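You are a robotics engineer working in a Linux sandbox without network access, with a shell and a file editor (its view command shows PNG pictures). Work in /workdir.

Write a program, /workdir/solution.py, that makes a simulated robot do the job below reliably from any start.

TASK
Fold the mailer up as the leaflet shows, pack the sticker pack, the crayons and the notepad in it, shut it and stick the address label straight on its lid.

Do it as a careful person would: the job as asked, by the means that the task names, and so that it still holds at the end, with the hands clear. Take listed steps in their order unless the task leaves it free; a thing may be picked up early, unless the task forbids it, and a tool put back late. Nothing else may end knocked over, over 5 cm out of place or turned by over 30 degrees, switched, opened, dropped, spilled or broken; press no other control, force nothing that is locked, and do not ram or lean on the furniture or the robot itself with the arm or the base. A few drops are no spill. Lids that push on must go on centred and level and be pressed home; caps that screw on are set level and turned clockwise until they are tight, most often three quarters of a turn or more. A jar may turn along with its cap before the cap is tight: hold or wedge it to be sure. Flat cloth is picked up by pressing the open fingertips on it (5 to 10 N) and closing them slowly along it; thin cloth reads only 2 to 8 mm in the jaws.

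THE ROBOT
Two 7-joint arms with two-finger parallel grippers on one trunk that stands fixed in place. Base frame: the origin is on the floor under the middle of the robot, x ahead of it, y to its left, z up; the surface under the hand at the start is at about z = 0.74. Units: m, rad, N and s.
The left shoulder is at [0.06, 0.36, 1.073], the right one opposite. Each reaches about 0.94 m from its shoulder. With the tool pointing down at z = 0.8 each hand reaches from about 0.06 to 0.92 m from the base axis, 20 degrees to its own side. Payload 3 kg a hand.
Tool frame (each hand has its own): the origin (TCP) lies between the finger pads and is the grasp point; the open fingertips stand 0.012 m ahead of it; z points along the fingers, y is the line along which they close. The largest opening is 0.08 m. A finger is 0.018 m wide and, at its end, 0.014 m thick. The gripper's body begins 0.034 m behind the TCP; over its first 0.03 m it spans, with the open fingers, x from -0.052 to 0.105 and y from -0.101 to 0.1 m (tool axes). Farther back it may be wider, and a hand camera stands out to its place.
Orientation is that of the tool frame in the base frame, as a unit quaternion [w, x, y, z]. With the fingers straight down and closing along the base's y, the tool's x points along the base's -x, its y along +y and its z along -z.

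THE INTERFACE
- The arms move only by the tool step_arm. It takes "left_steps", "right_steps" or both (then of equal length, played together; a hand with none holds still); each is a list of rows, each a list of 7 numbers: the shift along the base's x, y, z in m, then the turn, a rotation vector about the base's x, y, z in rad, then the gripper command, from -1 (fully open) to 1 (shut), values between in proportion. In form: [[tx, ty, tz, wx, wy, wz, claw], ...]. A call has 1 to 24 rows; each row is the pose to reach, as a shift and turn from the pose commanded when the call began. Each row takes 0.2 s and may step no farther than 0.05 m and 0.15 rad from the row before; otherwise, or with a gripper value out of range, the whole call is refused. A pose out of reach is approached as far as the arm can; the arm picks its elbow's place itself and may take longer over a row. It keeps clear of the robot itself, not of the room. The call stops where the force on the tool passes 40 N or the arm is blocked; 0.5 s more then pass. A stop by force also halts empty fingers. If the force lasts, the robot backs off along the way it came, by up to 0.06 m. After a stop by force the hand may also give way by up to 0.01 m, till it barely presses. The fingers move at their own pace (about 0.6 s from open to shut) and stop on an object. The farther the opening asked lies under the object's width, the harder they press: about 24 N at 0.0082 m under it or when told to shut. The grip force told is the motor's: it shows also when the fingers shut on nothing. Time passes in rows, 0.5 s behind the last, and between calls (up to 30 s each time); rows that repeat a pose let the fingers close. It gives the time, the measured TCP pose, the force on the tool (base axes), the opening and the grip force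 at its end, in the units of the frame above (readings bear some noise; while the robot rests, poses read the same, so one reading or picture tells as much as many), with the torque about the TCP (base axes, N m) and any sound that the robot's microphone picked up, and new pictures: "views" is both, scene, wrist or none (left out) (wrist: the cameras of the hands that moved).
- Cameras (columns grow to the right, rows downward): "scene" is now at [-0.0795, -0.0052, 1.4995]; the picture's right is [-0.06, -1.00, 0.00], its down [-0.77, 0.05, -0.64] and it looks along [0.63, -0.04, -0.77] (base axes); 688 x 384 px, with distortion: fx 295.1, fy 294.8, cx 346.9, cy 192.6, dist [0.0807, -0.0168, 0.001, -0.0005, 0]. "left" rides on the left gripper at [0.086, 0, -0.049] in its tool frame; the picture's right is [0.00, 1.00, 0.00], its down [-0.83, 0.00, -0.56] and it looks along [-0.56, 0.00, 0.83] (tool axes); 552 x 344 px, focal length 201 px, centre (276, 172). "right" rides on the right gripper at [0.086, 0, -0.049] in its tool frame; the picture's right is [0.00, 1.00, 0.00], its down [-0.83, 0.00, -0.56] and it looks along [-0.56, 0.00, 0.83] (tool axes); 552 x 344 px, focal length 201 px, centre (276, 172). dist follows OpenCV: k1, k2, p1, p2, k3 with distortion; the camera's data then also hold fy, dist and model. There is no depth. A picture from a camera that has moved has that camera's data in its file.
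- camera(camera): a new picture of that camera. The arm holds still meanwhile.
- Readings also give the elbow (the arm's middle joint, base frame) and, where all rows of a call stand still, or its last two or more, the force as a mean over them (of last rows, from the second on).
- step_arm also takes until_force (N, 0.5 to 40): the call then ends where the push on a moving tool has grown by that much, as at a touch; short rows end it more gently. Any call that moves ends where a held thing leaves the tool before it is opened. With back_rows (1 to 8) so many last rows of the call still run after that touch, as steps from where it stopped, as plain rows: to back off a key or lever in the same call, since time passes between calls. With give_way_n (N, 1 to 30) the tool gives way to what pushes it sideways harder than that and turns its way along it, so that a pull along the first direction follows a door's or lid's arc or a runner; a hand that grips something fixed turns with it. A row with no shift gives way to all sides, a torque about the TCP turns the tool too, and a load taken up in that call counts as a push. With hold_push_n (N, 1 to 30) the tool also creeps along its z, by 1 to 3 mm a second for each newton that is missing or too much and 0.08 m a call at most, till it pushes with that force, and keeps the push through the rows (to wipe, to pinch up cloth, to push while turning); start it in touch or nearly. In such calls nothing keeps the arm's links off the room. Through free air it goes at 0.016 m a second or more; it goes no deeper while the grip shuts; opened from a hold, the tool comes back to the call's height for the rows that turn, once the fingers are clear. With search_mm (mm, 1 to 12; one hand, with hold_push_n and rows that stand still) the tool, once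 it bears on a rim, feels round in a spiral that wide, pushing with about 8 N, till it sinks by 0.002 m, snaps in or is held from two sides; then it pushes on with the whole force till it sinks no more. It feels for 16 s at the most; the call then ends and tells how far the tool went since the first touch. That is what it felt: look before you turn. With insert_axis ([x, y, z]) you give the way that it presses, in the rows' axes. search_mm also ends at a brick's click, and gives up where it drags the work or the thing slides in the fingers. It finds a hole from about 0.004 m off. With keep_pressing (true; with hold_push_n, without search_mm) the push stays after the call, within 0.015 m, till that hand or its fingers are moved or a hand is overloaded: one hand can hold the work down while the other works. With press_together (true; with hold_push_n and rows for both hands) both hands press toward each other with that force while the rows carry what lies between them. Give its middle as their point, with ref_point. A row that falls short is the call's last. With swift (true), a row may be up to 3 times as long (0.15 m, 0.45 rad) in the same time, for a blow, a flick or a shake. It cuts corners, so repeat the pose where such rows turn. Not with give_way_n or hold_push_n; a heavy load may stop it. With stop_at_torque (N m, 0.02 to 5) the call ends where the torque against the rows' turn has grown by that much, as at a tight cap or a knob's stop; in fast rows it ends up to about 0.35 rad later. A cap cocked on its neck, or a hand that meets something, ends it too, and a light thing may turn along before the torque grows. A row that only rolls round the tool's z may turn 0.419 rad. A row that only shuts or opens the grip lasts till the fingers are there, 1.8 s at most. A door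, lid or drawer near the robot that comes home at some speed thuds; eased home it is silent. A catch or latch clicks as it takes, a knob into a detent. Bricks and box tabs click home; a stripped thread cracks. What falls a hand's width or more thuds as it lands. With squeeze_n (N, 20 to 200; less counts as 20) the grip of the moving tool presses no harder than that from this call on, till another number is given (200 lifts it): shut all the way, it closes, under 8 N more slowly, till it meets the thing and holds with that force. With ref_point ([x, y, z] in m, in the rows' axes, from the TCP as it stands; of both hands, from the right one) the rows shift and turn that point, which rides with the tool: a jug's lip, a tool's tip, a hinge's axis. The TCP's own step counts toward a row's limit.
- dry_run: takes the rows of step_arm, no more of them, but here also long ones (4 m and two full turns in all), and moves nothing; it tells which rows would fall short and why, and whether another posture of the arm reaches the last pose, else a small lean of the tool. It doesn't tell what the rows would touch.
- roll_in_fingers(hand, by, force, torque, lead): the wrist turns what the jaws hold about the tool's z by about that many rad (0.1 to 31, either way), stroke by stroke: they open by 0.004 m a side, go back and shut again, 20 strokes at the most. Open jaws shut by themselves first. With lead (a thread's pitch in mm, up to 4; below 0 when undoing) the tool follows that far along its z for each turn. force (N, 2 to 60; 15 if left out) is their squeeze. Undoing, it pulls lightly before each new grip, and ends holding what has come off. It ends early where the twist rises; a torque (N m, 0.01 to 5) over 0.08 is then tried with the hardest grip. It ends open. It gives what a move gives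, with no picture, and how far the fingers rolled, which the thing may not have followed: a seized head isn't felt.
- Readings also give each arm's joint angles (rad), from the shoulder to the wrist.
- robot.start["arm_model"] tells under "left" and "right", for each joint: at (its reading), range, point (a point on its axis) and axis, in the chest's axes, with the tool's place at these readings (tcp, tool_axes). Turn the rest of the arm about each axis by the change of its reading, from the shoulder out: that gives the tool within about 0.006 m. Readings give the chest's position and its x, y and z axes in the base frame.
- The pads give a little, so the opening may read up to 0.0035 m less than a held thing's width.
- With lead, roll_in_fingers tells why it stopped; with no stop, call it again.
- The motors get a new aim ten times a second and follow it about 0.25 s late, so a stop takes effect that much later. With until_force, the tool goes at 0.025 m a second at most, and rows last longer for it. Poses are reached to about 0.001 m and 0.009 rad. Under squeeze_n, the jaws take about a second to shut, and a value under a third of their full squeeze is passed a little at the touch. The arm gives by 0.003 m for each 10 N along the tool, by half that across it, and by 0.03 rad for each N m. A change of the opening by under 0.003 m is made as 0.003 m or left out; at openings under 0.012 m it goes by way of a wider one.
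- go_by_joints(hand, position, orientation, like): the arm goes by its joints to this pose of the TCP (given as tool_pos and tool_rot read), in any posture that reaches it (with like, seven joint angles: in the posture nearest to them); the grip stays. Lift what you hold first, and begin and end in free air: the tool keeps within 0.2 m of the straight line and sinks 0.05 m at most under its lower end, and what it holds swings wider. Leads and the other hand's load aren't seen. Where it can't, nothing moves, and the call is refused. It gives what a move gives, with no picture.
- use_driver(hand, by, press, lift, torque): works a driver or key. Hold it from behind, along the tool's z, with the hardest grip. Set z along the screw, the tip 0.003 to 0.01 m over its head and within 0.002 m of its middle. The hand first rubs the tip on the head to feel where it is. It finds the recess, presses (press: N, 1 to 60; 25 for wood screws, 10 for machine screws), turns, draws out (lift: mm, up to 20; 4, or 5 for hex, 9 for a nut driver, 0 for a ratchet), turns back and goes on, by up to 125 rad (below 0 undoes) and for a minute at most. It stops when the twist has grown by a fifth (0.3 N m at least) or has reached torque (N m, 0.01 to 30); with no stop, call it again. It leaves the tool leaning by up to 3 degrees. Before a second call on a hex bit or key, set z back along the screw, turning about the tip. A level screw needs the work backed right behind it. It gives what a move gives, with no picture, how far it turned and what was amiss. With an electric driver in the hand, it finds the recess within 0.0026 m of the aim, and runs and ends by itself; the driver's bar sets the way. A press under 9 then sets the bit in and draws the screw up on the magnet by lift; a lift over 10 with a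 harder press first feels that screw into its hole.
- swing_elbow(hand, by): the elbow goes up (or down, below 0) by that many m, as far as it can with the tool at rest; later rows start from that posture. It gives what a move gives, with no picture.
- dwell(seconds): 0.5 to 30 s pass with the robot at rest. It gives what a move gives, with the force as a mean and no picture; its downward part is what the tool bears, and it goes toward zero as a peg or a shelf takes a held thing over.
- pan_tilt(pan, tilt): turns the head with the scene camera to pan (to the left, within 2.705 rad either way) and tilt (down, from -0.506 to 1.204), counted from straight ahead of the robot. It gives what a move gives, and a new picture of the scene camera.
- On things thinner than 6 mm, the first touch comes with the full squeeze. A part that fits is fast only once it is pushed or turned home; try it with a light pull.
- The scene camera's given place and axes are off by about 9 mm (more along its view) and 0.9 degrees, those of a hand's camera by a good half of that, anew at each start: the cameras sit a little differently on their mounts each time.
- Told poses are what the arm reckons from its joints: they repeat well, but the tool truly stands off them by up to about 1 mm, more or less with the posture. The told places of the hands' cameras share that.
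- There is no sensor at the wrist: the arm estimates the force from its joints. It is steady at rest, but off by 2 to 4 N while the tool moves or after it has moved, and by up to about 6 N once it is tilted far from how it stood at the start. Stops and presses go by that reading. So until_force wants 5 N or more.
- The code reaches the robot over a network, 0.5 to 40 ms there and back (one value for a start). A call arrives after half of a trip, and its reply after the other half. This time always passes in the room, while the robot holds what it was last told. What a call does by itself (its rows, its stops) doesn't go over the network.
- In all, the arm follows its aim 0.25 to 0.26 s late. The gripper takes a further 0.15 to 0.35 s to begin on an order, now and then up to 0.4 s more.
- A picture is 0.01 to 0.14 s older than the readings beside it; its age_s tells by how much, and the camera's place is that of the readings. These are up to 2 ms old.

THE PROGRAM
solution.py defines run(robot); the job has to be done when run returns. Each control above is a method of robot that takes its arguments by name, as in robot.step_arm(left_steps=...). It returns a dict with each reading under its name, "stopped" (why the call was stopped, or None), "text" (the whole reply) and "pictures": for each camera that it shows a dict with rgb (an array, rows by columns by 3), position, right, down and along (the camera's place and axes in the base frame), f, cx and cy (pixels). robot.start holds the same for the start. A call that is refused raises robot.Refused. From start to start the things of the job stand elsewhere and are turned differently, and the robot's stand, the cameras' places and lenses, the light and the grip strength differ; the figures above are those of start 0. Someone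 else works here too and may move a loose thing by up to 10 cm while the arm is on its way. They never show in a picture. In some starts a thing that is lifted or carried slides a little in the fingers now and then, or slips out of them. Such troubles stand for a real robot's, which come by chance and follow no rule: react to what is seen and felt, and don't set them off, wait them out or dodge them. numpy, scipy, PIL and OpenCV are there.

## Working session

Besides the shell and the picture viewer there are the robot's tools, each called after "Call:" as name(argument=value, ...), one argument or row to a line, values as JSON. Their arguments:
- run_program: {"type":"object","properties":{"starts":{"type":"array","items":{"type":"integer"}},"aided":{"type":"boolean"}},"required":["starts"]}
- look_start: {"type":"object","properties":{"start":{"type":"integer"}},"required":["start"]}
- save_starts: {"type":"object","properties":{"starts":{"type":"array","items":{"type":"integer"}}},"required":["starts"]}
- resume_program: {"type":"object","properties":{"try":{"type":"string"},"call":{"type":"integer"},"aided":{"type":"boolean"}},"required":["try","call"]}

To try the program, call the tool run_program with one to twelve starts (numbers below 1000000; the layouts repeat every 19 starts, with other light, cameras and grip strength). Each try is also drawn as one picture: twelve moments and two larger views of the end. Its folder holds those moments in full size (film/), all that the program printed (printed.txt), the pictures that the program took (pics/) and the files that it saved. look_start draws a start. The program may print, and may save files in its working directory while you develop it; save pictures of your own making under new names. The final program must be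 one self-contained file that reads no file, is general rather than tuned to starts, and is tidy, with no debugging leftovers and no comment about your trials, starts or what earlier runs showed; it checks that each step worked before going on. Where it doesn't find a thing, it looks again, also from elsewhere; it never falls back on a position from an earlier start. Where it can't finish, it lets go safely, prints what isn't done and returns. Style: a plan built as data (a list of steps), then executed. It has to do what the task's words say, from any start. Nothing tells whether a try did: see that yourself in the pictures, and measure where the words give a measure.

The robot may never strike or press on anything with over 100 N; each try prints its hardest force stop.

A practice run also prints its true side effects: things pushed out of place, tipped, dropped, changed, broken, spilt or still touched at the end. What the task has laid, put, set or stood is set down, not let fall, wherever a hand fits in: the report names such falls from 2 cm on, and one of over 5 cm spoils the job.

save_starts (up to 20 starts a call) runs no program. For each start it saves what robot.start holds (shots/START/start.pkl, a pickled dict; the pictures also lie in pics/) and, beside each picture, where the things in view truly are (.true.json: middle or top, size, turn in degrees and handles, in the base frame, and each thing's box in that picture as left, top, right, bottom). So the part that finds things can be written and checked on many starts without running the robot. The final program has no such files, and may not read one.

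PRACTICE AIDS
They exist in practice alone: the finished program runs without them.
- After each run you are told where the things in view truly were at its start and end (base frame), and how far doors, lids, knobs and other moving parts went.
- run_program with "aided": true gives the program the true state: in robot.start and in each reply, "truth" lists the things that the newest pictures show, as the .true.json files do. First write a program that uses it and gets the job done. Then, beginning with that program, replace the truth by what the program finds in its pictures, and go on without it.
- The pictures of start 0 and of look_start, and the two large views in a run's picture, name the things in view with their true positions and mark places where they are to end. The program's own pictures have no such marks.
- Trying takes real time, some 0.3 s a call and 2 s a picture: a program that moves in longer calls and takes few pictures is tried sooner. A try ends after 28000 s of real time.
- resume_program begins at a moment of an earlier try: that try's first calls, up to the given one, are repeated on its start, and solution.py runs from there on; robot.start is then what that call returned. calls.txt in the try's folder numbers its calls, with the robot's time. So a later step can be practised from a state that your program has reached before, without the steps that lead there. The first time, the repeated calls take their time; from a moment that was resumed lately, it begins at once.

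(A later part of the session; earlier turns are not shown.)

```bash
cd /workdir && wc -l src/*.py && cat src/a_core.py
```

```text
  260 src/a_core.py
   95 src/b_model.py
  304 src/c_eyes.py
  298 src/d_bench.py
  488 src/e_job.py
   84 src/f_plan.py
 1529 total
"""Fold a mailer from its flat blank, pack it, shut it and label it."""
from collections import namedtuple
from functools import partial

import cv2
import numpy as np
from scipy.ndimage import distance_transform_edt, map_coordinates
from scipy.optimize import least_squares
from scipy.spatial.transform import Rotation

HANDS = ("left", "right")
OTHER = {"left": "right", "right": "left"}
SIDE = {"left": -1, "right": 1}
UP = np.array([0.0, 0.0, 1.0])
TABLE = 0.74                # m above the floor
FINGERTIP = 12.0            # mm ahead of the TCP
PALM = -34.0                # mm ahead of the TCP
WIDEST = 80.0               # mm between the open pads
GIVE = 0.3                  # mm that an arm yields for each newton
TOUCH = 1.7                 # mm a row at which fingers come down on something hard
TWIST_FROM = {"left": -250.0, "right": -110.0}   # where each wrist's full turn begins, degrees
ELBOW_ROOM = {"left": 0.44, "right": 0.5}        # m that an elbow may stand out to its side
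ELBOW_SWING = 15.0          # degrees that an elbow may swing in toward the other arm

Pose = namedtuple("Pose", "place axes gap")


class Trouble(Exception):
    """A step did not come out as it should."""


# ---------------------------------------------------------------- geometry

def turn(axis, degrees):
    return cv2.Rodrigues(np.asarray(axis, float) / np.linalg.norm(axis) * np.radians(degrees))[0]


def heading(degrees):
    return np.array([np.cos(np.radians(degrees)), np.sin(np.radians(degrees)), 0.0])


def span(start, end, step):
    return np.linspace(start, end, int(np.ceil(abs(end - start) / step)) + 1)


def wrap(degrees, period=360.0):
    return (degrees + period / 2) % period - period / 2


def angle_between(axes_a, axes_b):
    return np.linalg.norm(Rotation.from_matrix(axes_b @ axes_a.T).as_rotvec())


def attitude(camera, lean=0.0, toward=0.0):
    """Tool axes: fingers down, camera to the given side, then the hand leant over by `lean`."""
    return turn(heading(toward + 90), lean) @ turn(UP, camera) @ np.diag([1.0, -1.0, -1.0])


def tilt_and_twist(hand, axes):
    """Splits tool axes into a lean and a twist that lies in this wrist's range."""
    normal = np.cross(-UP, axes[:, 2])
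    size = np.linalg.norm(normal)
    tilt = normal / size * np.arctan2(size, -axes[2, 2]) if size > 1e-9 else np.zeros(3)
    camera = Rotation.from_rotvec(-tilt).apply(axes[:, 0])
    twist = np.degrees(np.arctan2(camera[1], camera[0])) - 180
    return tilt, (twist - TWIST_FROM[hand]) % 360 + TWIST_FROM[hand]


def between(hand, start, end, share):
    """The pose that share of the way from start to end, never through the wrist's dead angle."""
    (tilt_a, twist_a), (tilt_b, twist_b) = (tilt_and_twist(hand, p.axes) for p in (start, end))
    tilt = Rotation.from_rotvec(tilt_a + (tilt_b - tilt_a) * share).as_matrix()
    return Pose(start.place + (end.place - start.place) * share,
                tilt @ attitude(180 + twist_a + (twist_b - twist_a) * share),
                start.gap + (end.gap - start.gap) * share)


class Frame:
    """Millimetre coordinates on the table. With side -1, X is mirrored: one recipe serves both hands."""

    def __init__(self, origin, yaw, side=1):
        self.origin, self.yaw, self.side = np.array(origin, float), float(yaw), side
        self.axes = turn(UP, yaw) @ np.diag([side, 1.0, 1.0])

    def of(self, hand):
        """The same frame with X running out to that hand's side."""
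        return Frame(self.origin, self.yaw, SIDE[hand])

    def moved(self, dx, dy, degrees=0.0):
        """The frame shifted by so many mm along the base's x and y, and turned."""
        return Frame(self.origin + (dx / 1000, dy / 1000, 0), self.yaw + degrees, self.side)

    def sloped(self, degrees):
        """The frame with its Y running downhill by that much."""
        frame = Frame(self.origin, self.yaw, self.side)
        frame.axes = self.axes @ turn((1, 0, 0), -degrees)
        return frame

    def world(self, point):
        return self.origin + np.asarray(point, float) @ self.axes.T / 1000

    def local(self, point):
        return (np.asarray(point, float) - self.origin) @ self.axes * 1000

    def pose(self, at, axes, gap=0.0, point=(0.0, 0.0, FINGERTIP)):
        """The pose that brings `point` of the tool (mm, tool axes) to `at`."""
        place = self.world(np.asarray(at, float) - axes @ np.asarray(point, float))
        return Pose(place, self.axes @ axes @ np.diag([1.0, self.side, 1.0]), float(gap))


def shifted(pose, millimetres):
    return pose._replace(place=pose.place + np.asarray(millimetres) / 1000)


def raised(pose, millimetres):
    return shifted(pose, UP * millimetres)


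def drawn_back(pose, millimetres):
    return shifted(pose, -pose.axes[:, 2] * millimetres)


def opened(pose, gap):
    return pose._replace(gap=float(gap))


def leading_corner(axes, direction, gap=0.0):
    """The point of the fingertips (tool axes) that lies farthest in a direction."""
    along = np.asarray(direction, float) @ axes
    soft = np.clip(along[:2] / 0.25, -1, 1)
    return np.array([9.0 * soft[0], (14.0 + gap / 2) * soft[1], FINGERTIP])


# ---------------------------------------------------------------- arms

class Chain:
    """An arm's joints, for watching its posture."""

    def __init__(self, hand, model, chest):
        self.side = SIDE[hand]
        self.at, self.range, self.axes = (np.array(model[key]) for key in ("at", "range", "axis"))
        self.points = np.array([*model["point"], model["tcp"]]) + chest
        self.tool = Rotation.from_matrix(np.transpose(model["tool_axes"])).as_matrix()

    def links(self, joints):
        """A point on each joint's axis and the TCP, the joints' axes, and the tool's axes."""
        points, axes, tool = self.points.copy(), self.axes.copy(), self.tool
        for k, change in enumerate(joints - self.at):
            rotation = turn(axes[k], np.degrees(change))
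            points[k:], axes[k:] = (points[k:] - points[k]) @ rotation.T + points[k], axes[k:] @ rotation.T
            tool = rotation @ tool
        return points, axes, tool

    def swing(self, joints):
        """How many degrees the elbow stands outward of its highest place."""
        shoulder, elbow, wrist = self.links(joints)[0][[1, 3, 5]]
        outward = np.cross(wrist - shoulder, UP)
        upward = np.cross(outward, wrist - shoulder) / np.linalg.norm(wrist - shoulder)
        return np.degrees(np.arctan2(self.side * (elbow - shoulder) @ outward, (elbow - shoulder) @ upward))


class Arms:
    """Moves the hands through lists of poses and keeps the latest readings."""

    def __init__(self, robot):
        self.robot, self.reply = robot, robot.start
        self.aim = {hand: self.measured(hand) for hand in HANDS}
        self.clicks = 0
        self.chains = {hand: Chain(hand, robot.start["arm_model"][hand], robot.start["chest position"])
                       for hand in HANDS}

    def measured(self, hand):
        axes = Rotation.from_quat(np.roll(self.reply[hand + "_tool_rot"], -1)).as_matrix()
        return Pose(np.array(self.reply[hand + "_tool_pos"]), axes, min(self.opening(hand), WIDEST))

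    def opening(self, hand):
        return max(0.0, 1000 * self.reply[hand + "_opening"])

    def force(self, hand):
        return np.array(self.reply[hand + "_wrist_force"])

    def tip(self, hand):
        pose = self.measured(hand)
        return pose.place + pose.axes[:, 2] * FINGERTIP / 1000

    def wound_up(self, hand):
        """Whether the upper arm or the forearm is rolled far from its rest."""
        return np.abs(np.array(self.reply[hand + "_joint angles"])[[2, 4]]).max() > 0.35

    def take_measured(self, hand):
        self.aim[hand] = opened(self.measured(hand), self.aim[hand].gap)

    def _rows(self, routes, pace, swing):
        rows = {hand: [self.aim[hand]] for hand in routes}
        for leg in range(max(map(len, routes.values()))):
            ends = {hand: (rows[hand][-1], route[min(leg, len(route) - 1)]) for hand, route in routes.items()}
            count = 1
            for hand, (start, end) in ends.items():
                samples = [between(hand, start, end, share).axes for share in np.linspace(0, 1, 9)]
                angle = 8 * max(angle_between(a, b) for a, b in zip(samples, samples[1:]))
                length = 1000 * np.linalg.norm(end.place - start.place)
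                count = max(count, int(np.ceil(max(length / pace, angle / swing) - 1e-6)))
            for hand, (start, end) in ends.items():
                rows[hand] += [between(hand, start, end, (k + 1) / count) for k in range(count)]
        return {hand: poses[1:] for hand, poses in rows.items()}

    def move(self, routes, pace=40.0, swing=0.13, rest=0, may_stop=False, **options):
        """Plays each hand's list of poses, at most `pace` mm a row. Tells whether it ran to the end."""
        rows = self._rows(routes, pace, swing)
        rows = {hand: poses + poses[-1:] * rest for hand, poses in rows.items()}
        while any(rows.values()):
            count = min(self._rows_in_call(hand, poses) for hand, poses in rows.items())
            part = {hand: poses[:count] for hand, poses in rows.items()}
            rows = {hand: poses[count:] for hand, poses in rows.items()}
            steps = {hand + "_steps": [self._step(hand, pose) for pose in poses] for hand, poses in part.items()}
            self.reply = self.robot.step_arm(**steps, **options)
            self.clicks += self.reply["text"].partition("heard:")[2].partition("\n")[0].count("click")
            self.aim.update({hand: poses[-1] for hand, poses in part.items()})
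            short = any(np.linalg.norm(self.measured(hand).place - self.aim[hand].place) > 0.02 for hand in part)
            if self.reply["stopped"] or short:
                for hand in HANDS:
                    self.take_measured(hand)
                if may_stop:
                    return False
                raise Trouble("a move was stopped: " + (self.reply["stopped"] or "it fell short"))
            for hand in part:
                strayed = self.chains[hand].swing(np.array(self.reply[hand + "_joint angles"])) < -ELBOW_SWING
                if strayed or abs(self.reply[hand + "_elbow"][1]) > ELBOW_ROOM[hand]:
                    self.reply = self.robot.swing_elbow(hand=hand, by=0.1)
        return True

    def _rows_in_call(self, hand, poses):
        """An elbow wanders as the hand turns, so a call ends once the hand has turned some way."""
        turned = [angle_between(self.aim[hand].axes, pose.axes) for pose in poses[:24]]
        return next((k for k, angle in enumerate(turned) if angle > max(0.45, turned[0])), len(turned))

    def _step(self, hand, pose):
        aim = self.aim[hand]
        rotation = Rotation.from_matrix(pose.axes @ aim.axes.T).as_rotvec()
        return [float(v) for v in (*(pose.place - aim.place), *rotation, np.clip(1 - 2 * pose.gap / WIDEST, -1, 1))]

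    def go(self, hand, *poses, **options):
        return self.move({hand: list(poses)}, **options)

    def grip(self, hand, gap, **options):
        """Opens or shuts the fingers where they stand and gives the opening that they reach."""
        self.go(hand, opened(self.aim[hand], gap), rest=2, **options)
        return self.opening(hand)

    def take_posture(self, hand, joints, pose=None):
        """Goes by the joints to a pose, by default the present one, in the posture nearest to `joints`."""
        aim = self.aim[hand] = opened(pose or self.aim[hand], self.aim[hand].gap)
        orientation = np.roll(Rotation.from_matrix(aim.axes).as_quat(), 1)
        self.reply = self.robot.go_by_joints(hand=hand, position=aim.place.tolist(),
                                             orientation=orientation.tolist(), like=list(joints))

    def wait(self, seconds):
        while seconds > 0:
            self.reply = self.robot.dwell(seconds=float(np.clip(seconds, 0.5, 30)))
            seconds -= 30
```

```bash
cd /workdir && cat src/d_bench.py
```

```text
# ---------------------------------------------------------------- looking about and moving the mailer

INWARD, AHEAD, OUTWARD, BEHIND = 180.0, 90.0, 0.0, 270.0     # bearings in a hand's own frame
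CAMERAS = ("scene", *HANDS)
ELBOWS_UP = (0.08, -0.32, 0.0, 2.79, 0.0, 0.67, 0.08)
HOLD_POSTURE = (0.8, 0.2, -0.1, 2.7, 1.0, 0.5, -1.9)
LOOKOUTS = ((0.40, 0.34), (0.52, 0.42), (0.42, 0.47), (0.60, 0.33))     # x and sideways distance, m
TRAY_FLOOR = TABLE + 0.004
FEEDER_TOP = TABLE + 0.075
OVERHANG = 29.0             # mm of the front wall that stick out over the table's edge
GOOD_FIT = 0.62             # share of the mailer's outline that has to match the views

# The room that a step needs round the mailer, as (X from, X to, Y from, Y to, what it passes above), in mm.
# X runs out to the side of the hand that does the step.
BOX = [(-102, 102, -62, 62, LOW), (-140, 140, 40, 110, OVER_TRAY), (-90, 90, 110, 135, OVER_FEEDER)]
FLAPS = [(-222, 222, -60, 60, LOW), (-150, 150, -115, 115, LOW)]
SLIDE_ROOM = [(190, 260, -10, 40, OVER_TRAY)]
BLANK = FLAPS + [(-136, 136, 140, 210, LOW), (-83, 83, 210, 283, LOW)]


class Bench:
    """What is known of the table and of the mailer on it, and the ways to shift the mailer."""

    def __init__(self, robot):
        self.robot, self.arms = robot, Arms(robot)
        self.mounts = {camera: np.zeros(6) for camera in CAMERAS}
        self.gains = {}
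        self.mailer = Frame((0.5, 0.0, TABLE), -90)     # the frame of the mailer's base
        self.bends = {}                                 # degrees that each crease is bent
        self.unsure = set()                             # creases that were bent since the last check
        self.edge = self.room = self.label = None
        self.items = {}
        self.holder, self.lean = None, 0.0              # the hand that pinches the front wall
        self.loads = {}                                 # for each hand, what it carries and the pose where it took that
        self.attempt = 0

    # -- looking

    def look(self, *cameras):
        views = []
        for camera in cameras:
            picture = self.robot.camera(camera=camera)["pictures"][camera]
            if camera not in self.gains:
                self.gains[camera] = white_balance(picture)
            views.append(View(camera, picture, self.mounts[camera], self.gains[camera]))
        return views

    def expect(self, bends):
        """Notes the bends that a move is about to leave in the card."""
        self.bends.update(bends)
        self.unsure.update(name for name in bends if not name.endswith(("wall top", "inner wall")))

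    def still_holds(self, hand):
        """Whether a hand has kept its load; one that is gone is forgotten."""
        name = self.loads[hand][0]
        if self.arms.opening(hand) < (ITEMS[name].size[0] - 6 if name in ITEMS else 0.15):
            del self.loads[hand]
        return hand in self.loads

    def free_hands(self):
        return [hand for hand in HANDS if hand != self.holder]

    def parked(self, hand, mailer=None, shift=0.0):
        """A pose clear of the mailer from which the hand's camera sees it."""
        x, y, _ = (mailer or self.mailer).origin
        y = min(y - 0.33, -0.3) if hand == "right" else np.clip(y + 0.33, 0.27, 0.43)
        frame = Frame((np.clip(x - 0.05, 0.42, 0.48), y, TABLE), -90, SIDE[hand])
        return frame.pose((0, -shift, 200 + shift), attitude(-50), self.arms.aim[hand].gap if hand in self.loads else WIDEST)

    def aside(self, hand, pose, outward, up=0.0):
        return shifted(pose, self.mailer.of(hand).axes @ (outward, 0, up))

    def park(self, shift=0.0):
        self.retire({hand: self.parked(hand, shift=shift) for hand in self.free_hands()})

    def retire(self, poses):
        """Takes hands that are clear of everything to these poses, with the elbows up and the wrists unwound."""
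        arms = self.arms
        away = [hand for hand, pose in poses.items() if np.linalg.norm(arms.aim[hand].place - pose.place) > 0.06]
        for hand in list(filter(arms.wound_up, away)):
            arms.take_posture(hand, ELBOWS_UP, shifted(poses[hand], (0, -50 * SIDE[hand], 50)))
            away.remove(hand)
        arms.move({hand: [pose] for hand, pose in poses.items()}, rest=1)
        for hand in filter(arms.wound_up, away):
            arms.take_posture(hand, ELBOWS_UP)

    def lookout(self, hand, number):
        x, aside = LOOKOUTS[number % len(LOOKOUTS)]
        aside = max(aside, 0.3 - SIDE[hand] * self.mailer.origin[1] * bool(self.bends))
        return Frame((x, 0, TABLE), -90, SIDE[hand]).pose((1000 * aside, 0, 240), attitude(BEHIND), WIDEST)

    def seek(self, hand, what, find, views=()):
        """Finds a thing in the views at hand, else in new ones from other places."""
        for number in range(len(LOOKOUTS) + 1):
            if number:
                self.arms.go(hand, self.lookout(hand, number - 1), rest=1)
                views = self.look(hand, "scene")
            found = next(filter(None, map(find, views)), None)
            if found:
                return found
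        raise Trouble(f"the {what} is nowhere to be seen")

    def seek_item(self, name, views=()):
        self.items[name] = self.seek("left", name, lambda view: find_item(view, ITEMS[name], TRAY_FLOOR, 5.0), views)

    def seek_label(self, views=()):
        plane = Frame((0.58, -0.38, FEEDER_TOP), -90)
        x, y, angle = self.seek("right", "label", lambda view: find_label(view, plane, 300, 135), views)
        self.label = Frame(plane.world((x, y, 0)), plane.yaw + angle)

    def survey(self):
        """Finds everything on the table. Seen from three sides, the flat blank also shows how the cameras sit."""
        arms = self.arms
        self.retire({hand: self.lookout(hand, self.attempt) for hand in HANDS})
        self.robot.pan_tilt(pan=0.0, tilt=0.92)
        views = self.look(*CAMERAS)
        guesses = [search_mailer(views, Frame((0.5, 0.0, TABLE), yaw), {}, 240, 30) for yaw in range(0, 360, 60)]
        fits = [fit_mailer(views, guess, {}, mounts=self.mounts, reaches=(14, 10, 6, 3)) for guess in guesses]
        self.mailer = max(fits, key=lambda fit: fit[2])[0]
        square = Frame(self.mailer.origin, -90)
        for at, camera in (((140, -70, 240), -60), ((140, 30, 180), 10)):
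            arms.move({hand: [square.of(hand).pose(at, attitude(camera), WIDEST)] for hand in HANDS}, rest=2)
            views += self.look(*HANDS)
        self.mailer, _, share = fit_mailer(views, self.mailer, {}, mounts=self.mounts, reaches=(14, 10, 6, 3, 2, 2))
        self.edge = find_table_edge(views, self.mailer.origin[1])
        if share < 0.8 or self.edge is None:
            raise Trouble("the blank and the table's edge are not clearly seen")
        for name in ITEMS:
            self.seek_item(name, [view for view in views if view.camera == "left"])
        self.seek_label([view for view in views if view.camera == "right"])
        self.room = Room(views, self.edge, np.mean([item.origin for item in self.items.values()], axis=0), self.label.origin)

    def locate(self, *gauged):
        """Parks the free hands and finds the mailer, its lid's bends and those of the `gauged` creases."""
        for shift in (0, 50, 100):
            self.park(shift)
            views = self.look("scene", *self.free_hands())
            for reach in (0, 140):
                frame = search_mailer(views, self.mailer, self.bends, reach, 40) if reach else self.mailer
                frame, bends, share = self._match(views, frame, gauged)
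                if share > GOOD_FIT:
                    self.mailer, self.bends = frame, bends
                    return
        raise Trouble("the mailer is not clearly seen")

    def may_rock(self):
        """While the back wall is low, a raised front wall lets the mailer rest on its base or on its lid."""
        return bool("front wall" in self.bends and self.bends["back wall"] < 45)

    def _match(self, views, frame, gauged):
        bends = dict(self.bends)
        gauged = ["base"] * self.may_rock() + [name for name in PANELS if name in gauged and name != "base"]
        loose = sorted({*gauged, "back wall", "lid"}) if bends else []
        for _ in range(2):
            for name in gauged:
                bends.update(gauge_bend(views, frame, bends, name))
            before = frame
            frame, bends, share = fit_mailer(views, frame, bends, loose)
            if share > GOOD_FIT and np.linalg.norm(before.local(frame.origin)) < 4:
                break
        return frame, bends, share

    def approach(self, routes, **options):
        """Takes the hands near the mailer and makes sure that it has not been moved meanwhile."""
        self.arms.move(routes, **options)
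        if np.median([stray_share(view, self.mailer, self.bends) for view in self.look("scene", *self.free_hands())]) > 0.045:
            raise Trouble("the mailer is no longer where it was")

    # -- choosing where the mailer is to stand

    @staticmethod
    def spots(places, hand, points):
        """For each place (x, y, yaw) of the mailer, where points (X, Y) of a hand's frame lie on the table."""
        spots = np.array([SIDE[hand] * x + 1j * y for x, y in points]) / 1000
        spots = places[:, :1] + 1j * places[:, 1:2] + np.exp(1j * np.radians(places[:, 2:])) * spots
        return np.stack([spots.real, spots.imag], -1)

    def place(self):
        return np.array([[*self.mailer.origin[:2], self.mailer.yaw]])

    def clearance(self, places, needs, hand="right"):
        """For each place of the mailer, the mm that are left round the room it needs."""
        gaps = [np.full(len(places), np.inf)]
        for x0, x1, y0, y1, level in needs:
            border = [(x, y) for x in span(x0, x1, 20) for y in span(y0, y1, 20) if x in (x0, x1) or y in (y0, y1)]
            gaps.append(self.room.gap(self.spots(places, hand, border), level).min(1))
        return np.min(gaps, axis=0)

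    def cramp(self, places, hand):
        """For each place of the mailer, the mm by which that hand's wrist would come too near its shoulder."""
        wrists = self.spots(places, hand, [(190, -110), (300, 0)]) - self.arms.chains[hand].points[1, :2]
        return np.maximum((320, 280) - 1000 * np.linalg.norm(wrists, axis=-1), 0).max(1)

    def best_place(self, xs, ys, yaws, liked, needs, hand, body, penalty):
        """The frame near `liked` that has room for the step, and for the mailer's `body` on the way there."""
        places = np.stack(np.meshgrid(xs, ys, yaws), -1).reshape(-1, 3)
        here = np.array([*self.mailer.origin[:2], np.mean(yaws) + wrap(self.mailer.yaw - np.mean(yaws))])
        on_way = np.min([self.clearance(here + (places - here) * share, body, hand) for share in (0.25, 0.5, 0.75)], axis=0)
        room = np.minimum(self.clearance(places, body + needs, hand), 22) + np.minimum(on_way, 8)
        x, y, yaw = places[np.argmin((((places - liked) / (0.018, 0.036, 5.0)) ** 2).sum(1) - 4 * room + penalty(places))]
        return Frame((x, y, TABLE), yaw)

    def work_place(self, needs, hand, body, hands=HANDS, crowding=lambda places: 0):
        def penalty(places):
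            return sum(self.cramp(places, each) ** 2 for each in hands) / 12 + crowding(places)
        xs = span(max(0.36, self.edge + 0.075), 0.58, 0.01)
        return self.best_place(xs, span(-0.26, 0.16, 0.01), span(-115, -65, 5), (0.47, 0.0, -90), needs, hand, body, penalty)

    # -- sliding the flat blank

    def bring_to_edge(self, needs, penalty):
        """Slides the blank till its front wall sticks out squarely over the table's edge."""
        x, ys = self.edge + (117 - OVERHANG) / 1000, span(-0.26, 0.16, 0.01)
        goal = self.best_place([x], ys, [-90], (x, -0.04, -90), needs, "right", [], penalty)
        for _ in range(9):
            across, ahead, _ = goal.local(self.mailer.origin)
            angle = wrap(goal.yaw - self.mailer.yaw)
            if abs(across) < 14 and abs(ahead) < 4 and abs(angle) < 3:
                return
            stop = goal
            if abs(angle) > 45:
                yaw = self.mailer.yaw + angle / np.ceil(abs(angle) / 45)
                stop = self.best_place(span(x - 0.02, x + 0.15, 0.01), ys, [yaw], (*goal.origin[:2], yaw), [], "right", BLANK, lambda places: 0)
            self.slide(stop)
            self.locate()
        raise Trouble("the blank does not follow the fingers")

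    def slide(self, goal):
        """One stroke of both hands, pressed on the blank. It is longer by what the arms give and the fingers slip."""
        arms, start = self.arms, self.mailer
        angle, shift = wrap(goal.yaw - start.yaw), goal.origin - start.origin
        angle = 1.35 * angle + np.clip(angle, -1, 1)
        shift *= 1.08 + 0.004 / max(np.linalg.norm(shift), 0.004)
        askew = wrap(start.yaw + angle / 2 + 90)
        askew -= np.clip(askew, *np.clip(30 - abs(angle) / 2, 0, 20) * np.array([-1, 1]))
        places = self.place() + np.outer((0, 0.5, 1), (*shift[:2], angle)) - (0, 0, askew)
        apart = {"left": 130, "right": 120 if self.clearance(places, SLIDE_ROOM).min() > 8 else 62}
        def fingers(hand, share, height):
            blank = Frame(start.origin + shift * share, start.yaw + angle * share)
            frame = Frame(blank.world((0, 15, 0)), blank.yaw - askew, SIDE[hand])
            return frame.pose((apart[hand], 0, height), attitude(OUTWARD, 12, OUTWARD))
        self.approach({hand: [fingers(hand, 0, 120)] for hand in HANDS})
        arms.move({hand: [fingers(hand, 0, 9)] for hand in HANDS})
        arms.move({hand: [fingers(hand, 0, 1)] for hand in HANDS}, pace=TOUCH)
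        arms.move({hand: [fingers(hand, share, 1) for share in span(0, 1, 0.125)] for hand in HANDS}, pace=6, swing=0.05, may_stop=True)
        arms.move({hand: [raised(arms.aim[hand], 90)] for hand in HANDS})

    # -- holding the mailer by its front wall

    def wall_grip(self, hand, frame=None, lift=0.0, gap=0.0):
        """The pose of a hand that pinches the front wall, with the mailer standing at `frame`."""
        at = (80 - self.lean / 5, -59, 46 + lift + self.lean / 15)
        return (frame or self.mailer).of(hand).pose(at, attitude(OUTWARD, self.lean, OUTWARD), gap, (0, 0, 0))

    def take_hold(self, hand, lean):
        if (self.holder, self.lean) == (hand, lean):
            return
        arms = self.arms
        if self.holder:
            self.let_go()
            self.locate()
        self.lean = lean
        around = self.wall_grip(hand, gap=56)
        before = shifted(around, -18 * self.mailer.axes[:, 1])
        arms.go(hand, self.parked(hand, shift=50))
        arms.take_posture(hand, HOLD_POSTURE, raised(shifted(before, self.mailer.of(hand).axes @ (35, -25, 0)), 80))
        self.approach({hand: [raised(before, 50)]})
        arms.go(hand, before, around, pace=25)
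        self.holder = hand
        if not 1.0 < arms.grip(hand, 0) < 8.0:
            raise Trouble("the front wall is not between the fingers")
        self.bends["front wall"] = 90

    def carry(self, goal):
        """Draws the mailer over the table to the goal and holds it down there."""
        hand, other = self.holder, OTHER[self.holder]
        if np.linalg.norm(self.mailer.local(goal.origin)) > 12 or abs(wrap(goal.yaw - self.mailer.yaw)) > 3:
            self.arms.move({hand: [self.wall_grip(hand, lift=2), self.wall_grip(hand, goal, 2)],
                            other: [self.arms.aim[other], self.parked(other, goal)]}, pace=14, swing=0.05)
            self.mailer = goal
        self.arms.go(hand, self.wall_grip(hand, lift=-3 - self.lean / 12), pace=2)
        if self.arms.opening(hand) < 1.0:
            raise Trouble("the front wall has slipped out of the fingers")
        self.locate()

    def let_go(self):
        hand, arms, ahead = self.holder, self.arms, self.mailer.axes[:, 1]
        self.holder = None
        arms.grip(hand, 56)
        before = shifted(arms.aim[hand], -18 * ahead)
        arms.go(hand, before, raised(before, 55), raised(shifted(before, self.mailer.of(hand).axes @ (35, -25, 0)), 80))

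    def press(self, hand, pose, newtons):
        """Sets the fingers down on the card at `pose` and leans on it."""
        self.arms.go(hand, raised(pose, 5))
        self.arms.go(hand, raised(pose, -GIVE * newtons), pace=TOUCH)
```

```bash
cd /workdir && sed -n 1,270p src/e_job.py
```

```text
# ---------------------------------------------------------------- the job

SET_TIME = 25.0             # s that a crease is held over-bent, so that it stays folded
LABEL_POSTURE = (-0.7, 0.3, 0.3, 2.6, 1.7, 0.95, -0.7)
LID_TOP = 59.5              # mm above the table
LABEL_DROOP = 46.0          # degrees that the label slopes down from the fingers
LABEL_ASIDE = 17.0          # mm that the leaflet shows the label right of the lid's middle
SHELF_ROOM = [(-302, -60, 222, 288, OVER_TRAY), (-178, -122, 222, 275, LOW)]
LID_ROOM = [(60, 284, 228, 298, OVER_TRAY), (158, 245, 225, 297, LOW), (120, 185, 145, 200, OVER_TRAY),
            (-335, -135, -25, 25, OVER_TRAY), (-225, -155, -105, 105, OVER_TRAY)]
HOLD_ROOM = [(-268, -90, -170, 45, OVER_TRAY), (-236, -180, -90, -35, LOW)]
EARS_ROOM = [(200, 268, -30, 100, LOW), (150, 305, -120, 100, OVER_TRAY), (100, 180, 100, 168, OVER_TRAY), (180, 290, 100, 170, OVER_FEEDER)]
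SIDE_ROOM = [(100, 222, -60, 60, LOW), (200, 308, -75, -5, LOW), (200, 348, -78, 0, OVER_TRAY), (180, 240, -165, -78, OVER_TRAY),
             (40, 330, 60, 195, OVER_FEEDER)]
SHUT_ROOM = [(-300, 300, -85, -30, OVER_TRAY), (-110, 20, 110, 235, OVER_FEEDER), (40, 160, -170, -60, OVER_TRAY)]


class Job(Bench):
    """The steps of the job, and the checks on them."""

    def require(self, bends):
        """Looks at the mailer and makes sure that these creases are bent at least so far."""
        self.locate(*bends)
        self.unsure.clear()
        for name, least in bends.items():
            if self.bends[name] < least:
                raise Trouble(f"the {name} stands at only {self.bends[name]:.0f} degrees")

    # -- the back wall

    def lid_shelf(self, angle, aside=0.0):
        """The pose of the open left hand whose lower finger carries the tuck flap, with the back wall bent by `angle`."""
        at = np.array([58 + aside, 59, -20]) + 205 * turn((1, 0, 0), angle)[:, 1]
        return self.mailer.of("left").pose(at, attitude(BEHIND, 48, OUTWARD), WIDEST, (0, -WIDEST / 2, FINGERTIP))

    def lid_pusher(self, hand, angle, aside=0.0, slack=0.0):
        """The pose of a finger behind the lid, with the back wall bent by `angle`."""
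        radius = np.interp(angle, [90, 135], [200, 120])
        axes = attitude(BEHIND, np.interp(angle, [90, 135], [42, 22]), np.interp(angle, [80, 125], [0, 90]))
        _, along, normal = turn((1, 0, 0), angle).T
        at = np.array([np.interp(angle, [80, 115], [58, 0]) + aside, 59, 1.5]) + radius * along - (1.5 + slack) * normal
        return self.mailer.of(hand).pose(at, axes, point=leading_corner(axes, normal))

    def make_room_for_walls(self):
        def crowding(places):
            room = np.max([self.clearance(places, LID_ROOM, hand) for hand in HANDS], axis=0)
            return self.cramp(places, "left") ** 2 / 60 - 4 * np.minimum(room, 22)
        self.bring_to_edge(BLANK + SHELF_ROOM, crowding)

    def start_back_wall(self):
        """Tips the blank over the table's edge, gets a finger under the lid and bends it up far enough to reach under later."""
        self.make_room_for_walls()
        arms, shelf = self.arms, self.lid_shelf
        tipper, on_base = (self.mailer.pose(at, attitude(BEHIND)) for at in ((-25, -113, 0), (0, -25, CARD)))
        self.approach({"right": [raised(on_base, 140), raised(tipper, 90)], "left": [raised(shelf(17, 38), 70)]})
        arms.move({"right": [raised(tipper, 9)], "left": [shelf(17, 38)]})
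        arms.go("right", raised(tipper, -4), pace=3, rest=2)
        arms.go("left", shelf(17), pace=12)
        arms.go("right", raised(tipper, 20), pace=5)
        arms.go("right", raised(on_base, 40))
        self.press("right", on_base, 15)
        arms.go("left", *map(shelf, span(17, 60, 8)), pace=20, rest=2)
        self.expect({"back wall": 22})
        arms.go("left", *map(shelf, span(60, 21, 8)), shelf(21, 100), pace=20)
        arms.move({"left": [raised(shelf(21, 100), 90)], "right": [raised(on_base, 120)]})

    def raise_back_wall(self):
        arms, rest = self.arms, self.bends["back wall"]
        hand = max(("right", "left"), key=lambda hand: min(self.clearance(self.place(), LID_ROOM, hand)[0], 20))
        helper, pusher = OTHER[hand], partial(self.lid_pusher, hand)
        lean = 20 * (helper == "right")     # upright so near its shoulder, that wrist would be in the lid's way
        holder = self.mailer.of(helper).pose((188, 0, CARD), attitude(OUTWARD, lean, OUTWARD), 70, (9 * (lean > 0), 0, FINGERTIP))
        self.approach({helper: [raised(holder, 120)]})
        self.press(helper, holder, 16)
        beside = pusher(rest, 47, 24)
        arms.go(hand, raised(beside, 110), beside)
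        arms.go(hand, pusher(rest, 0, 24), pace=12)
        self.expect({"base": 0, "back wall": 84, "lid": 9})
        arms.go(hand, *map(pusher, span(rest, 154, 6)), pace=20)
        arms.wait(SET_TIME)
        arms.go(hand, *map(pusher, span(154, 82, 6)), pace=25)
        arms.move({hand: [pusher(82, 120)], helper: [raised(holder, 110)]})

    # -- the front wall

    def wall_pusher(self, angle, slack=0.0):
        """The pose of a left finger under the front wall, bent by `angle`."""
        along, normal = (np.array([0, -np.cos(a), np.sin(a)]) for a in np.radians([angle, angle + 90]))
        axes = attitude(AHEAD, np.interp(angle, [0, 20], [30, 43]), BEHIND)
        at = np.array([35, -58, 1.5]) - (1.5 + slack) * normal
        at += 58 * along + 10 * axes[:, 2] if angle < 45 else 46 * along
        return self.mailer.of("left").pose(at, axes, point=leading_corner(axes, normal))

    def raise_front_wall(self):
        self.make_room_for_walls()
        arms, pusher = self.arms, self.wall_pusher
        holder = self.mailer.pose((25, 15, CARD), attitude(BEHIND, 42, AHEAD), point=(-9, 0, FINGERTIP))
        under = pusher(-1, 2)
        before = shifted(under, -12 * self.mailer.axes[:, 1])
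        self.approach({"left": [raised(before, 70)], "right": [raised(holder, 100)]})
        arms.move({"left": [before, under], "right": [raised(holder, 30)]})
        self.press("right", holder, 16)
        self.expect({"front wall": 80})
        arms.go("left", *map(pusher, span(0, 143, 10)), pace=12)
        arms.wait(SET_TIME)
        arms.go("left", *[pusher(angle, 2) for angle in span(143, 70, 10)], pace=20)
        clear = {"left": raised(pusher(70, 10), 90), "right": raised(holder, 130)}
        arms.move({hand: [pose, self.aside(hand, pose, 70, 20)] for hand, pose in clear.items()})

    # -- the ears

    def front_ear_pusher(self, hand, angle, slack=0.0):
        """The pose of a finger behind the front ear, bent by `angle`."""
        axes, normal = attitude(np.interp(angle, [40, 100], [-55, -75]), 8, -30), heading(angle + 90)
        at = (94.8, -59, 36) + np.interp(angle, [0, 60], [50, 42]) * heading(angle) - (CARD / 2 + slack) * normal
        return self.mailer.of(hand).pose(at, axes, point=leading_corner(axes, normal))

    def back_ear_pusher(self, hand, angle, slack=0.0):
        """The pose of a hand astride the back ear, bent by `angle`; it keeps in front of the lid."""
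        camera, toward, gap = (np.interp(angle, [10, 40, 55, 70, 125, 150], values) for values in
                               ([12, -3, -35, -62, -85, -88], [12, 0, -18, -38, -45, -55], [70, 48, 34, 30, 30, 4]))
        axes, normal = attitude(camera, np.interp(angle, [110, 150], [30, 24]), toward), heading(-angle - 90)
        hinge = (94.8, np.interp(angle, [60, 130], [60, 65]), 28)       # the back wall gives way
        at = hinge + np.interp(angle, [30, 85, 128], [46, 33, 47]) * heading(-angle) - (CARD / 2 + slack) * normal
        return self.mailer.of(hand).pose(at, axes, gap, (leading_corner(axes, normal)[0], -gap / 2, FINGERTIP))

    def fold_ears(self, hand):
        self.take_hold(OTHER[hand], lean=35)
        self.carry(self.work_place(EARS_ROOM + HOLD_ROOM, hand, FLAPS + BOX))
        for name, action in ((hand + " back ear", self.fold_back_ear), (hand + " front ear", self.fold_front_ear)):
            if self.bends.get(name, 0) < 70:
                self.expect({name: 84})
                action(hand)

    def fold_back_ear(self, hand):
        arms, pusher = self.arms, self.back_ear_pusher
        astride = pusher(hand, 0, 12 + 58 / np.tan(np.radians(np.clip(self.bends["back wall"], 68, 90))))
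        above = raised(astride, 62)
        arms.go(hand, self.aside(hand, above, 40), above, astride)
        arms.go(hand, *[pusher(hand, angle) for angle in span(0, 163, 12)], pace=12, rest=3, may_stop=True)
        clear = pusher(hand, 78, 10)
        arms.go(hand, *[pusher(hand, angle, 3) for angle in span(163, 85, 15)], clear, drawn_back(clear, 50), pace=20)
        arms.go(hand, shifted(arms.aim[hand], self.mailer.of(hand).axes @ (70, -20, 60)))
        self.park()

    def fold_front_ear(self, hand):
        arms, pusher = self.arms, self.front_ear_pusher
        arms.go(hand, raised(pusher(hand, 0, 14), 70), pusher(hand, 0, 14))
        arms.go(hand, *[pusher(hand, angle) for angle in span(0, 150, 15)], pace=12, rest=3)
        clear = pusher(hand, 68, 15)
        arms.go(hand, *[pusher(hand, angle, 3) for angle in span(150, 75, 15)], clear, raised(clear, 50), pace=20)

    # -- the sides

    def side_shelf(self, hand, tip, lean=42.0, gap=WIDEST, along=-42.0):
        """The pose of an open hand, leaning outward, with the outer finger's tip at `tip` (X, height)."""
        return self.mailer.of(hand).pose((tip[0], along, tip[1]), attitude(BEHIND, lean, OUTWARD), gap, (0, -gap / 2, FINGERTIP))

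    def side_pusher(self, hand, angle):
        """The pose of the outer finger just above the outer wall, bent by `angle`."""
        tip = (98.3, 0) + 58 * heading(angle)[:2] + 27 * heading(angle + 36)[:2]
        return self.side_shelf(hand, tip, *(np.interp(angle, [25, 85], v) for v in ([42, 22], [WIDEST, 55], [-30, -5])))

    def roller(self, hand, pad, height, gap):
        """The pose with the inner finger's pad at X = `pad` and its tip at that height."""
        return self.mailer.of(hand).pose((pad, -6, height), attitude(BEHIND), gap, (0, gap / 2, FINGERTIP))

    def fold_side(self, hand):
        first = self.bends.get(OTHER[hand] + " outer wall", 0) < 45
        self.take_hold(OTHER[hand], lean=35 if first else 0)
        self.carry(self.work_place(SIDE_ROOM + HOLD_ROOM * first, hand, BOX + (FLAPS if first else SIDE_ROOM)[:1]))
        if self.bends.get(hand + " outer wall", 0) < 25:
            self.raise_side(hand)
        if self.bends["back wall"] < 83:
            self.square_back_wall(hand)
        self.roll_side(hand)

    def raise_side(self, hand):
        """Tips the mailer to get a finger under the side flap, and bends the outer wall up."""
        arms, helper = self.arms, OTHER[hand]
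        aside = self.side_shelf(hand, (232, 14))
        arms.go(hand, raised(aside, 60))
        arms.move({hand: [aside], helper: [self.wall_grip(helper, lift=40)]}, pace=12, rest=1)
        arms.go(hand, self.side_shelf(hand, (206, 14)), pace=8)
        arms.move({helper: [self.wall_grip(helper, lift=-3)], hand: [self.side_shelf(hand, (197, 27))]}, pace=8)
        self.expect({hand + " outer wall": 40})
        arms.go(hand, *[self.side_pusher(hand, angle) for angle in span(12, 75, 8)], pace=10, rest=1)
        arms.go(hand, *[self.side_pusher(hand, angle) for angle in span(75, 28, 8)], pace=20)

    def square_back_wall(self, hand):
        """Pushes the lid from behind, so that the back wall stands as upright as its crease allows."""
        arms = self.arms
        def behind(angle, out):
            at = (out, 59 + 195 * np.cos(np.radians(angle)), 195)
            return self.mailer.of(hand).pose(at, attitude(BEHIND, 42, OUTWARD), point=(9, 14, FINGERTIP))
        back = min(68, self.bends["back wall"] - 4)
        arms.go(hand, opened(raised(arms.aim[hand], 50), 40), behind(95, 165), behind(back, 150), behind(back, 55))
        arms.go(hand, behind(103, 55), pace=12, rest=2)
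        arms.go(hand, behind(80, 55), pace=12)
        arms.go(hand, behind(80, 165))
        self.bends["back wall"] = 86

    def roll_side(self, hand):
        """Rolls the inner wall over the ears, clamps it to the outer wall and presses it till its two tabs click into their slots."""
        arms, clicks = self.arms, self.arms.clicks
        def roller(*stations, **options):
            arms.go(hand, *[self.roller(hand, *station) for station in stations], **options)
        rolling = (102, 79, 65), (84, 68, 65), (72, 58, 65), (62, 46, 65), (60, 28, 65), (62, 20, 65)
        roller((215, 150, 30), (210, 68, 30))
        roller((165, 78, 30), (125, 84, 30), *rolling, pace=7)
        self.expect(side_bends(hand, SPRUNG))
        roller((74, 20, 28), (86, 21, 18), pace=2)
        for height in (12, 11, 10, 9):
            roller((95, 22, 0), pace=2, rest=3)
            if arms.opening(hand) < 3 * CARD + 1.5:
                roller((95, height, 0), pace=2, rest=3, may_stop=True, squeeze_n=20)
                roller((95, 19, 0), pace=4, squeeze_n=200)
            roller((86, 21, 18), rest=2)
            if arms.clicks >= clicks + 2:
                roller((86, 9, 18), pace=2, rest=2, may_stop=True)
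                roller((80, 24, 30), (80, 90, 30))
                break
        else:
            roller(*reversed(rolling), pace=12)
            if not self.attempt:
                raise Trouble("the tabs have not both clicked in")
        self.bends.update({hand + " front ear": 90, hand + " back ear": 90, **side_bends(hand, LATCHED)})
        roller((200, 140, 60))

    # -- packing

    def make_room_to_pack(self):
        """Stands the box where the arm passes its open lid on the way to the tray."""
        def crowding(places):
            items = np.array([item.origin[:2] for item in self.items.values()]) - places[:, None, :2]
            left = -(items * np.stack([np.cos(np.radians(places[:, 2:])), np.sin(np.radians(places[:, 2:]))], -1)).sum(-1)
            return 1500 * np.maximum(0.28 - left.min(1), 0)
        self.take_hold("left", lean=0)
        self.carry(self.work_place([(-160, 160, -35, 35, OVER_TRAY)], "right", BOX, ["left"], crowding))
        self.let_go()

    @staticmethod
    def item_grip(frame, at, gap):
        return frame.pose(at, attitude(BEHIND, 10, BEHIND), gap)

    def pick_item(self, name):
        arms, item = self.arms, ITEMS[name]
        width = item.size[0]
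        self.seek_item(name, self.look("left", "scene"))
        for _ in range(3):
            top = Frame(self.items[name].origin, wrap(self.items[name].yaw + 115, 180) - 115)
            arms.go("left", self.item_grip(top, (0, 0, 110), width + 14), rest=1)
            self.seek_item(name, self.look("left"))
            if np.linalg.norm(top.local(self.items[name].origin)) < 20:
                break
        top = Frame(self.items[name].origin, top.yaw + wrap(self.items[name].yaw - top.yaw, 180))
        arms.go("left", self.item_grip(top, (0, 0, 25), width + 14))
        arms.go("left", self.item_grip(top, (0, 0, -8), width + 14), pace=10)
        if abs(arms.grip("left", width - 10) - width) > 5:
            raise Trouble(f"the {name} is not between the fingers")
        self.loads["left"] = name, arms.aim["left"]
        arms.go("left", raised(arms.aim["left"], 30), pace=15)

    def pack(self, name, x, floor):
        """Lays an item into the box at that X, on what is `floor` mm high there."""
        arms, (width, _, height) = self.arms, ITEMS[name].size
        if "left" not in self.loads:
            self.pick_item(name)
```

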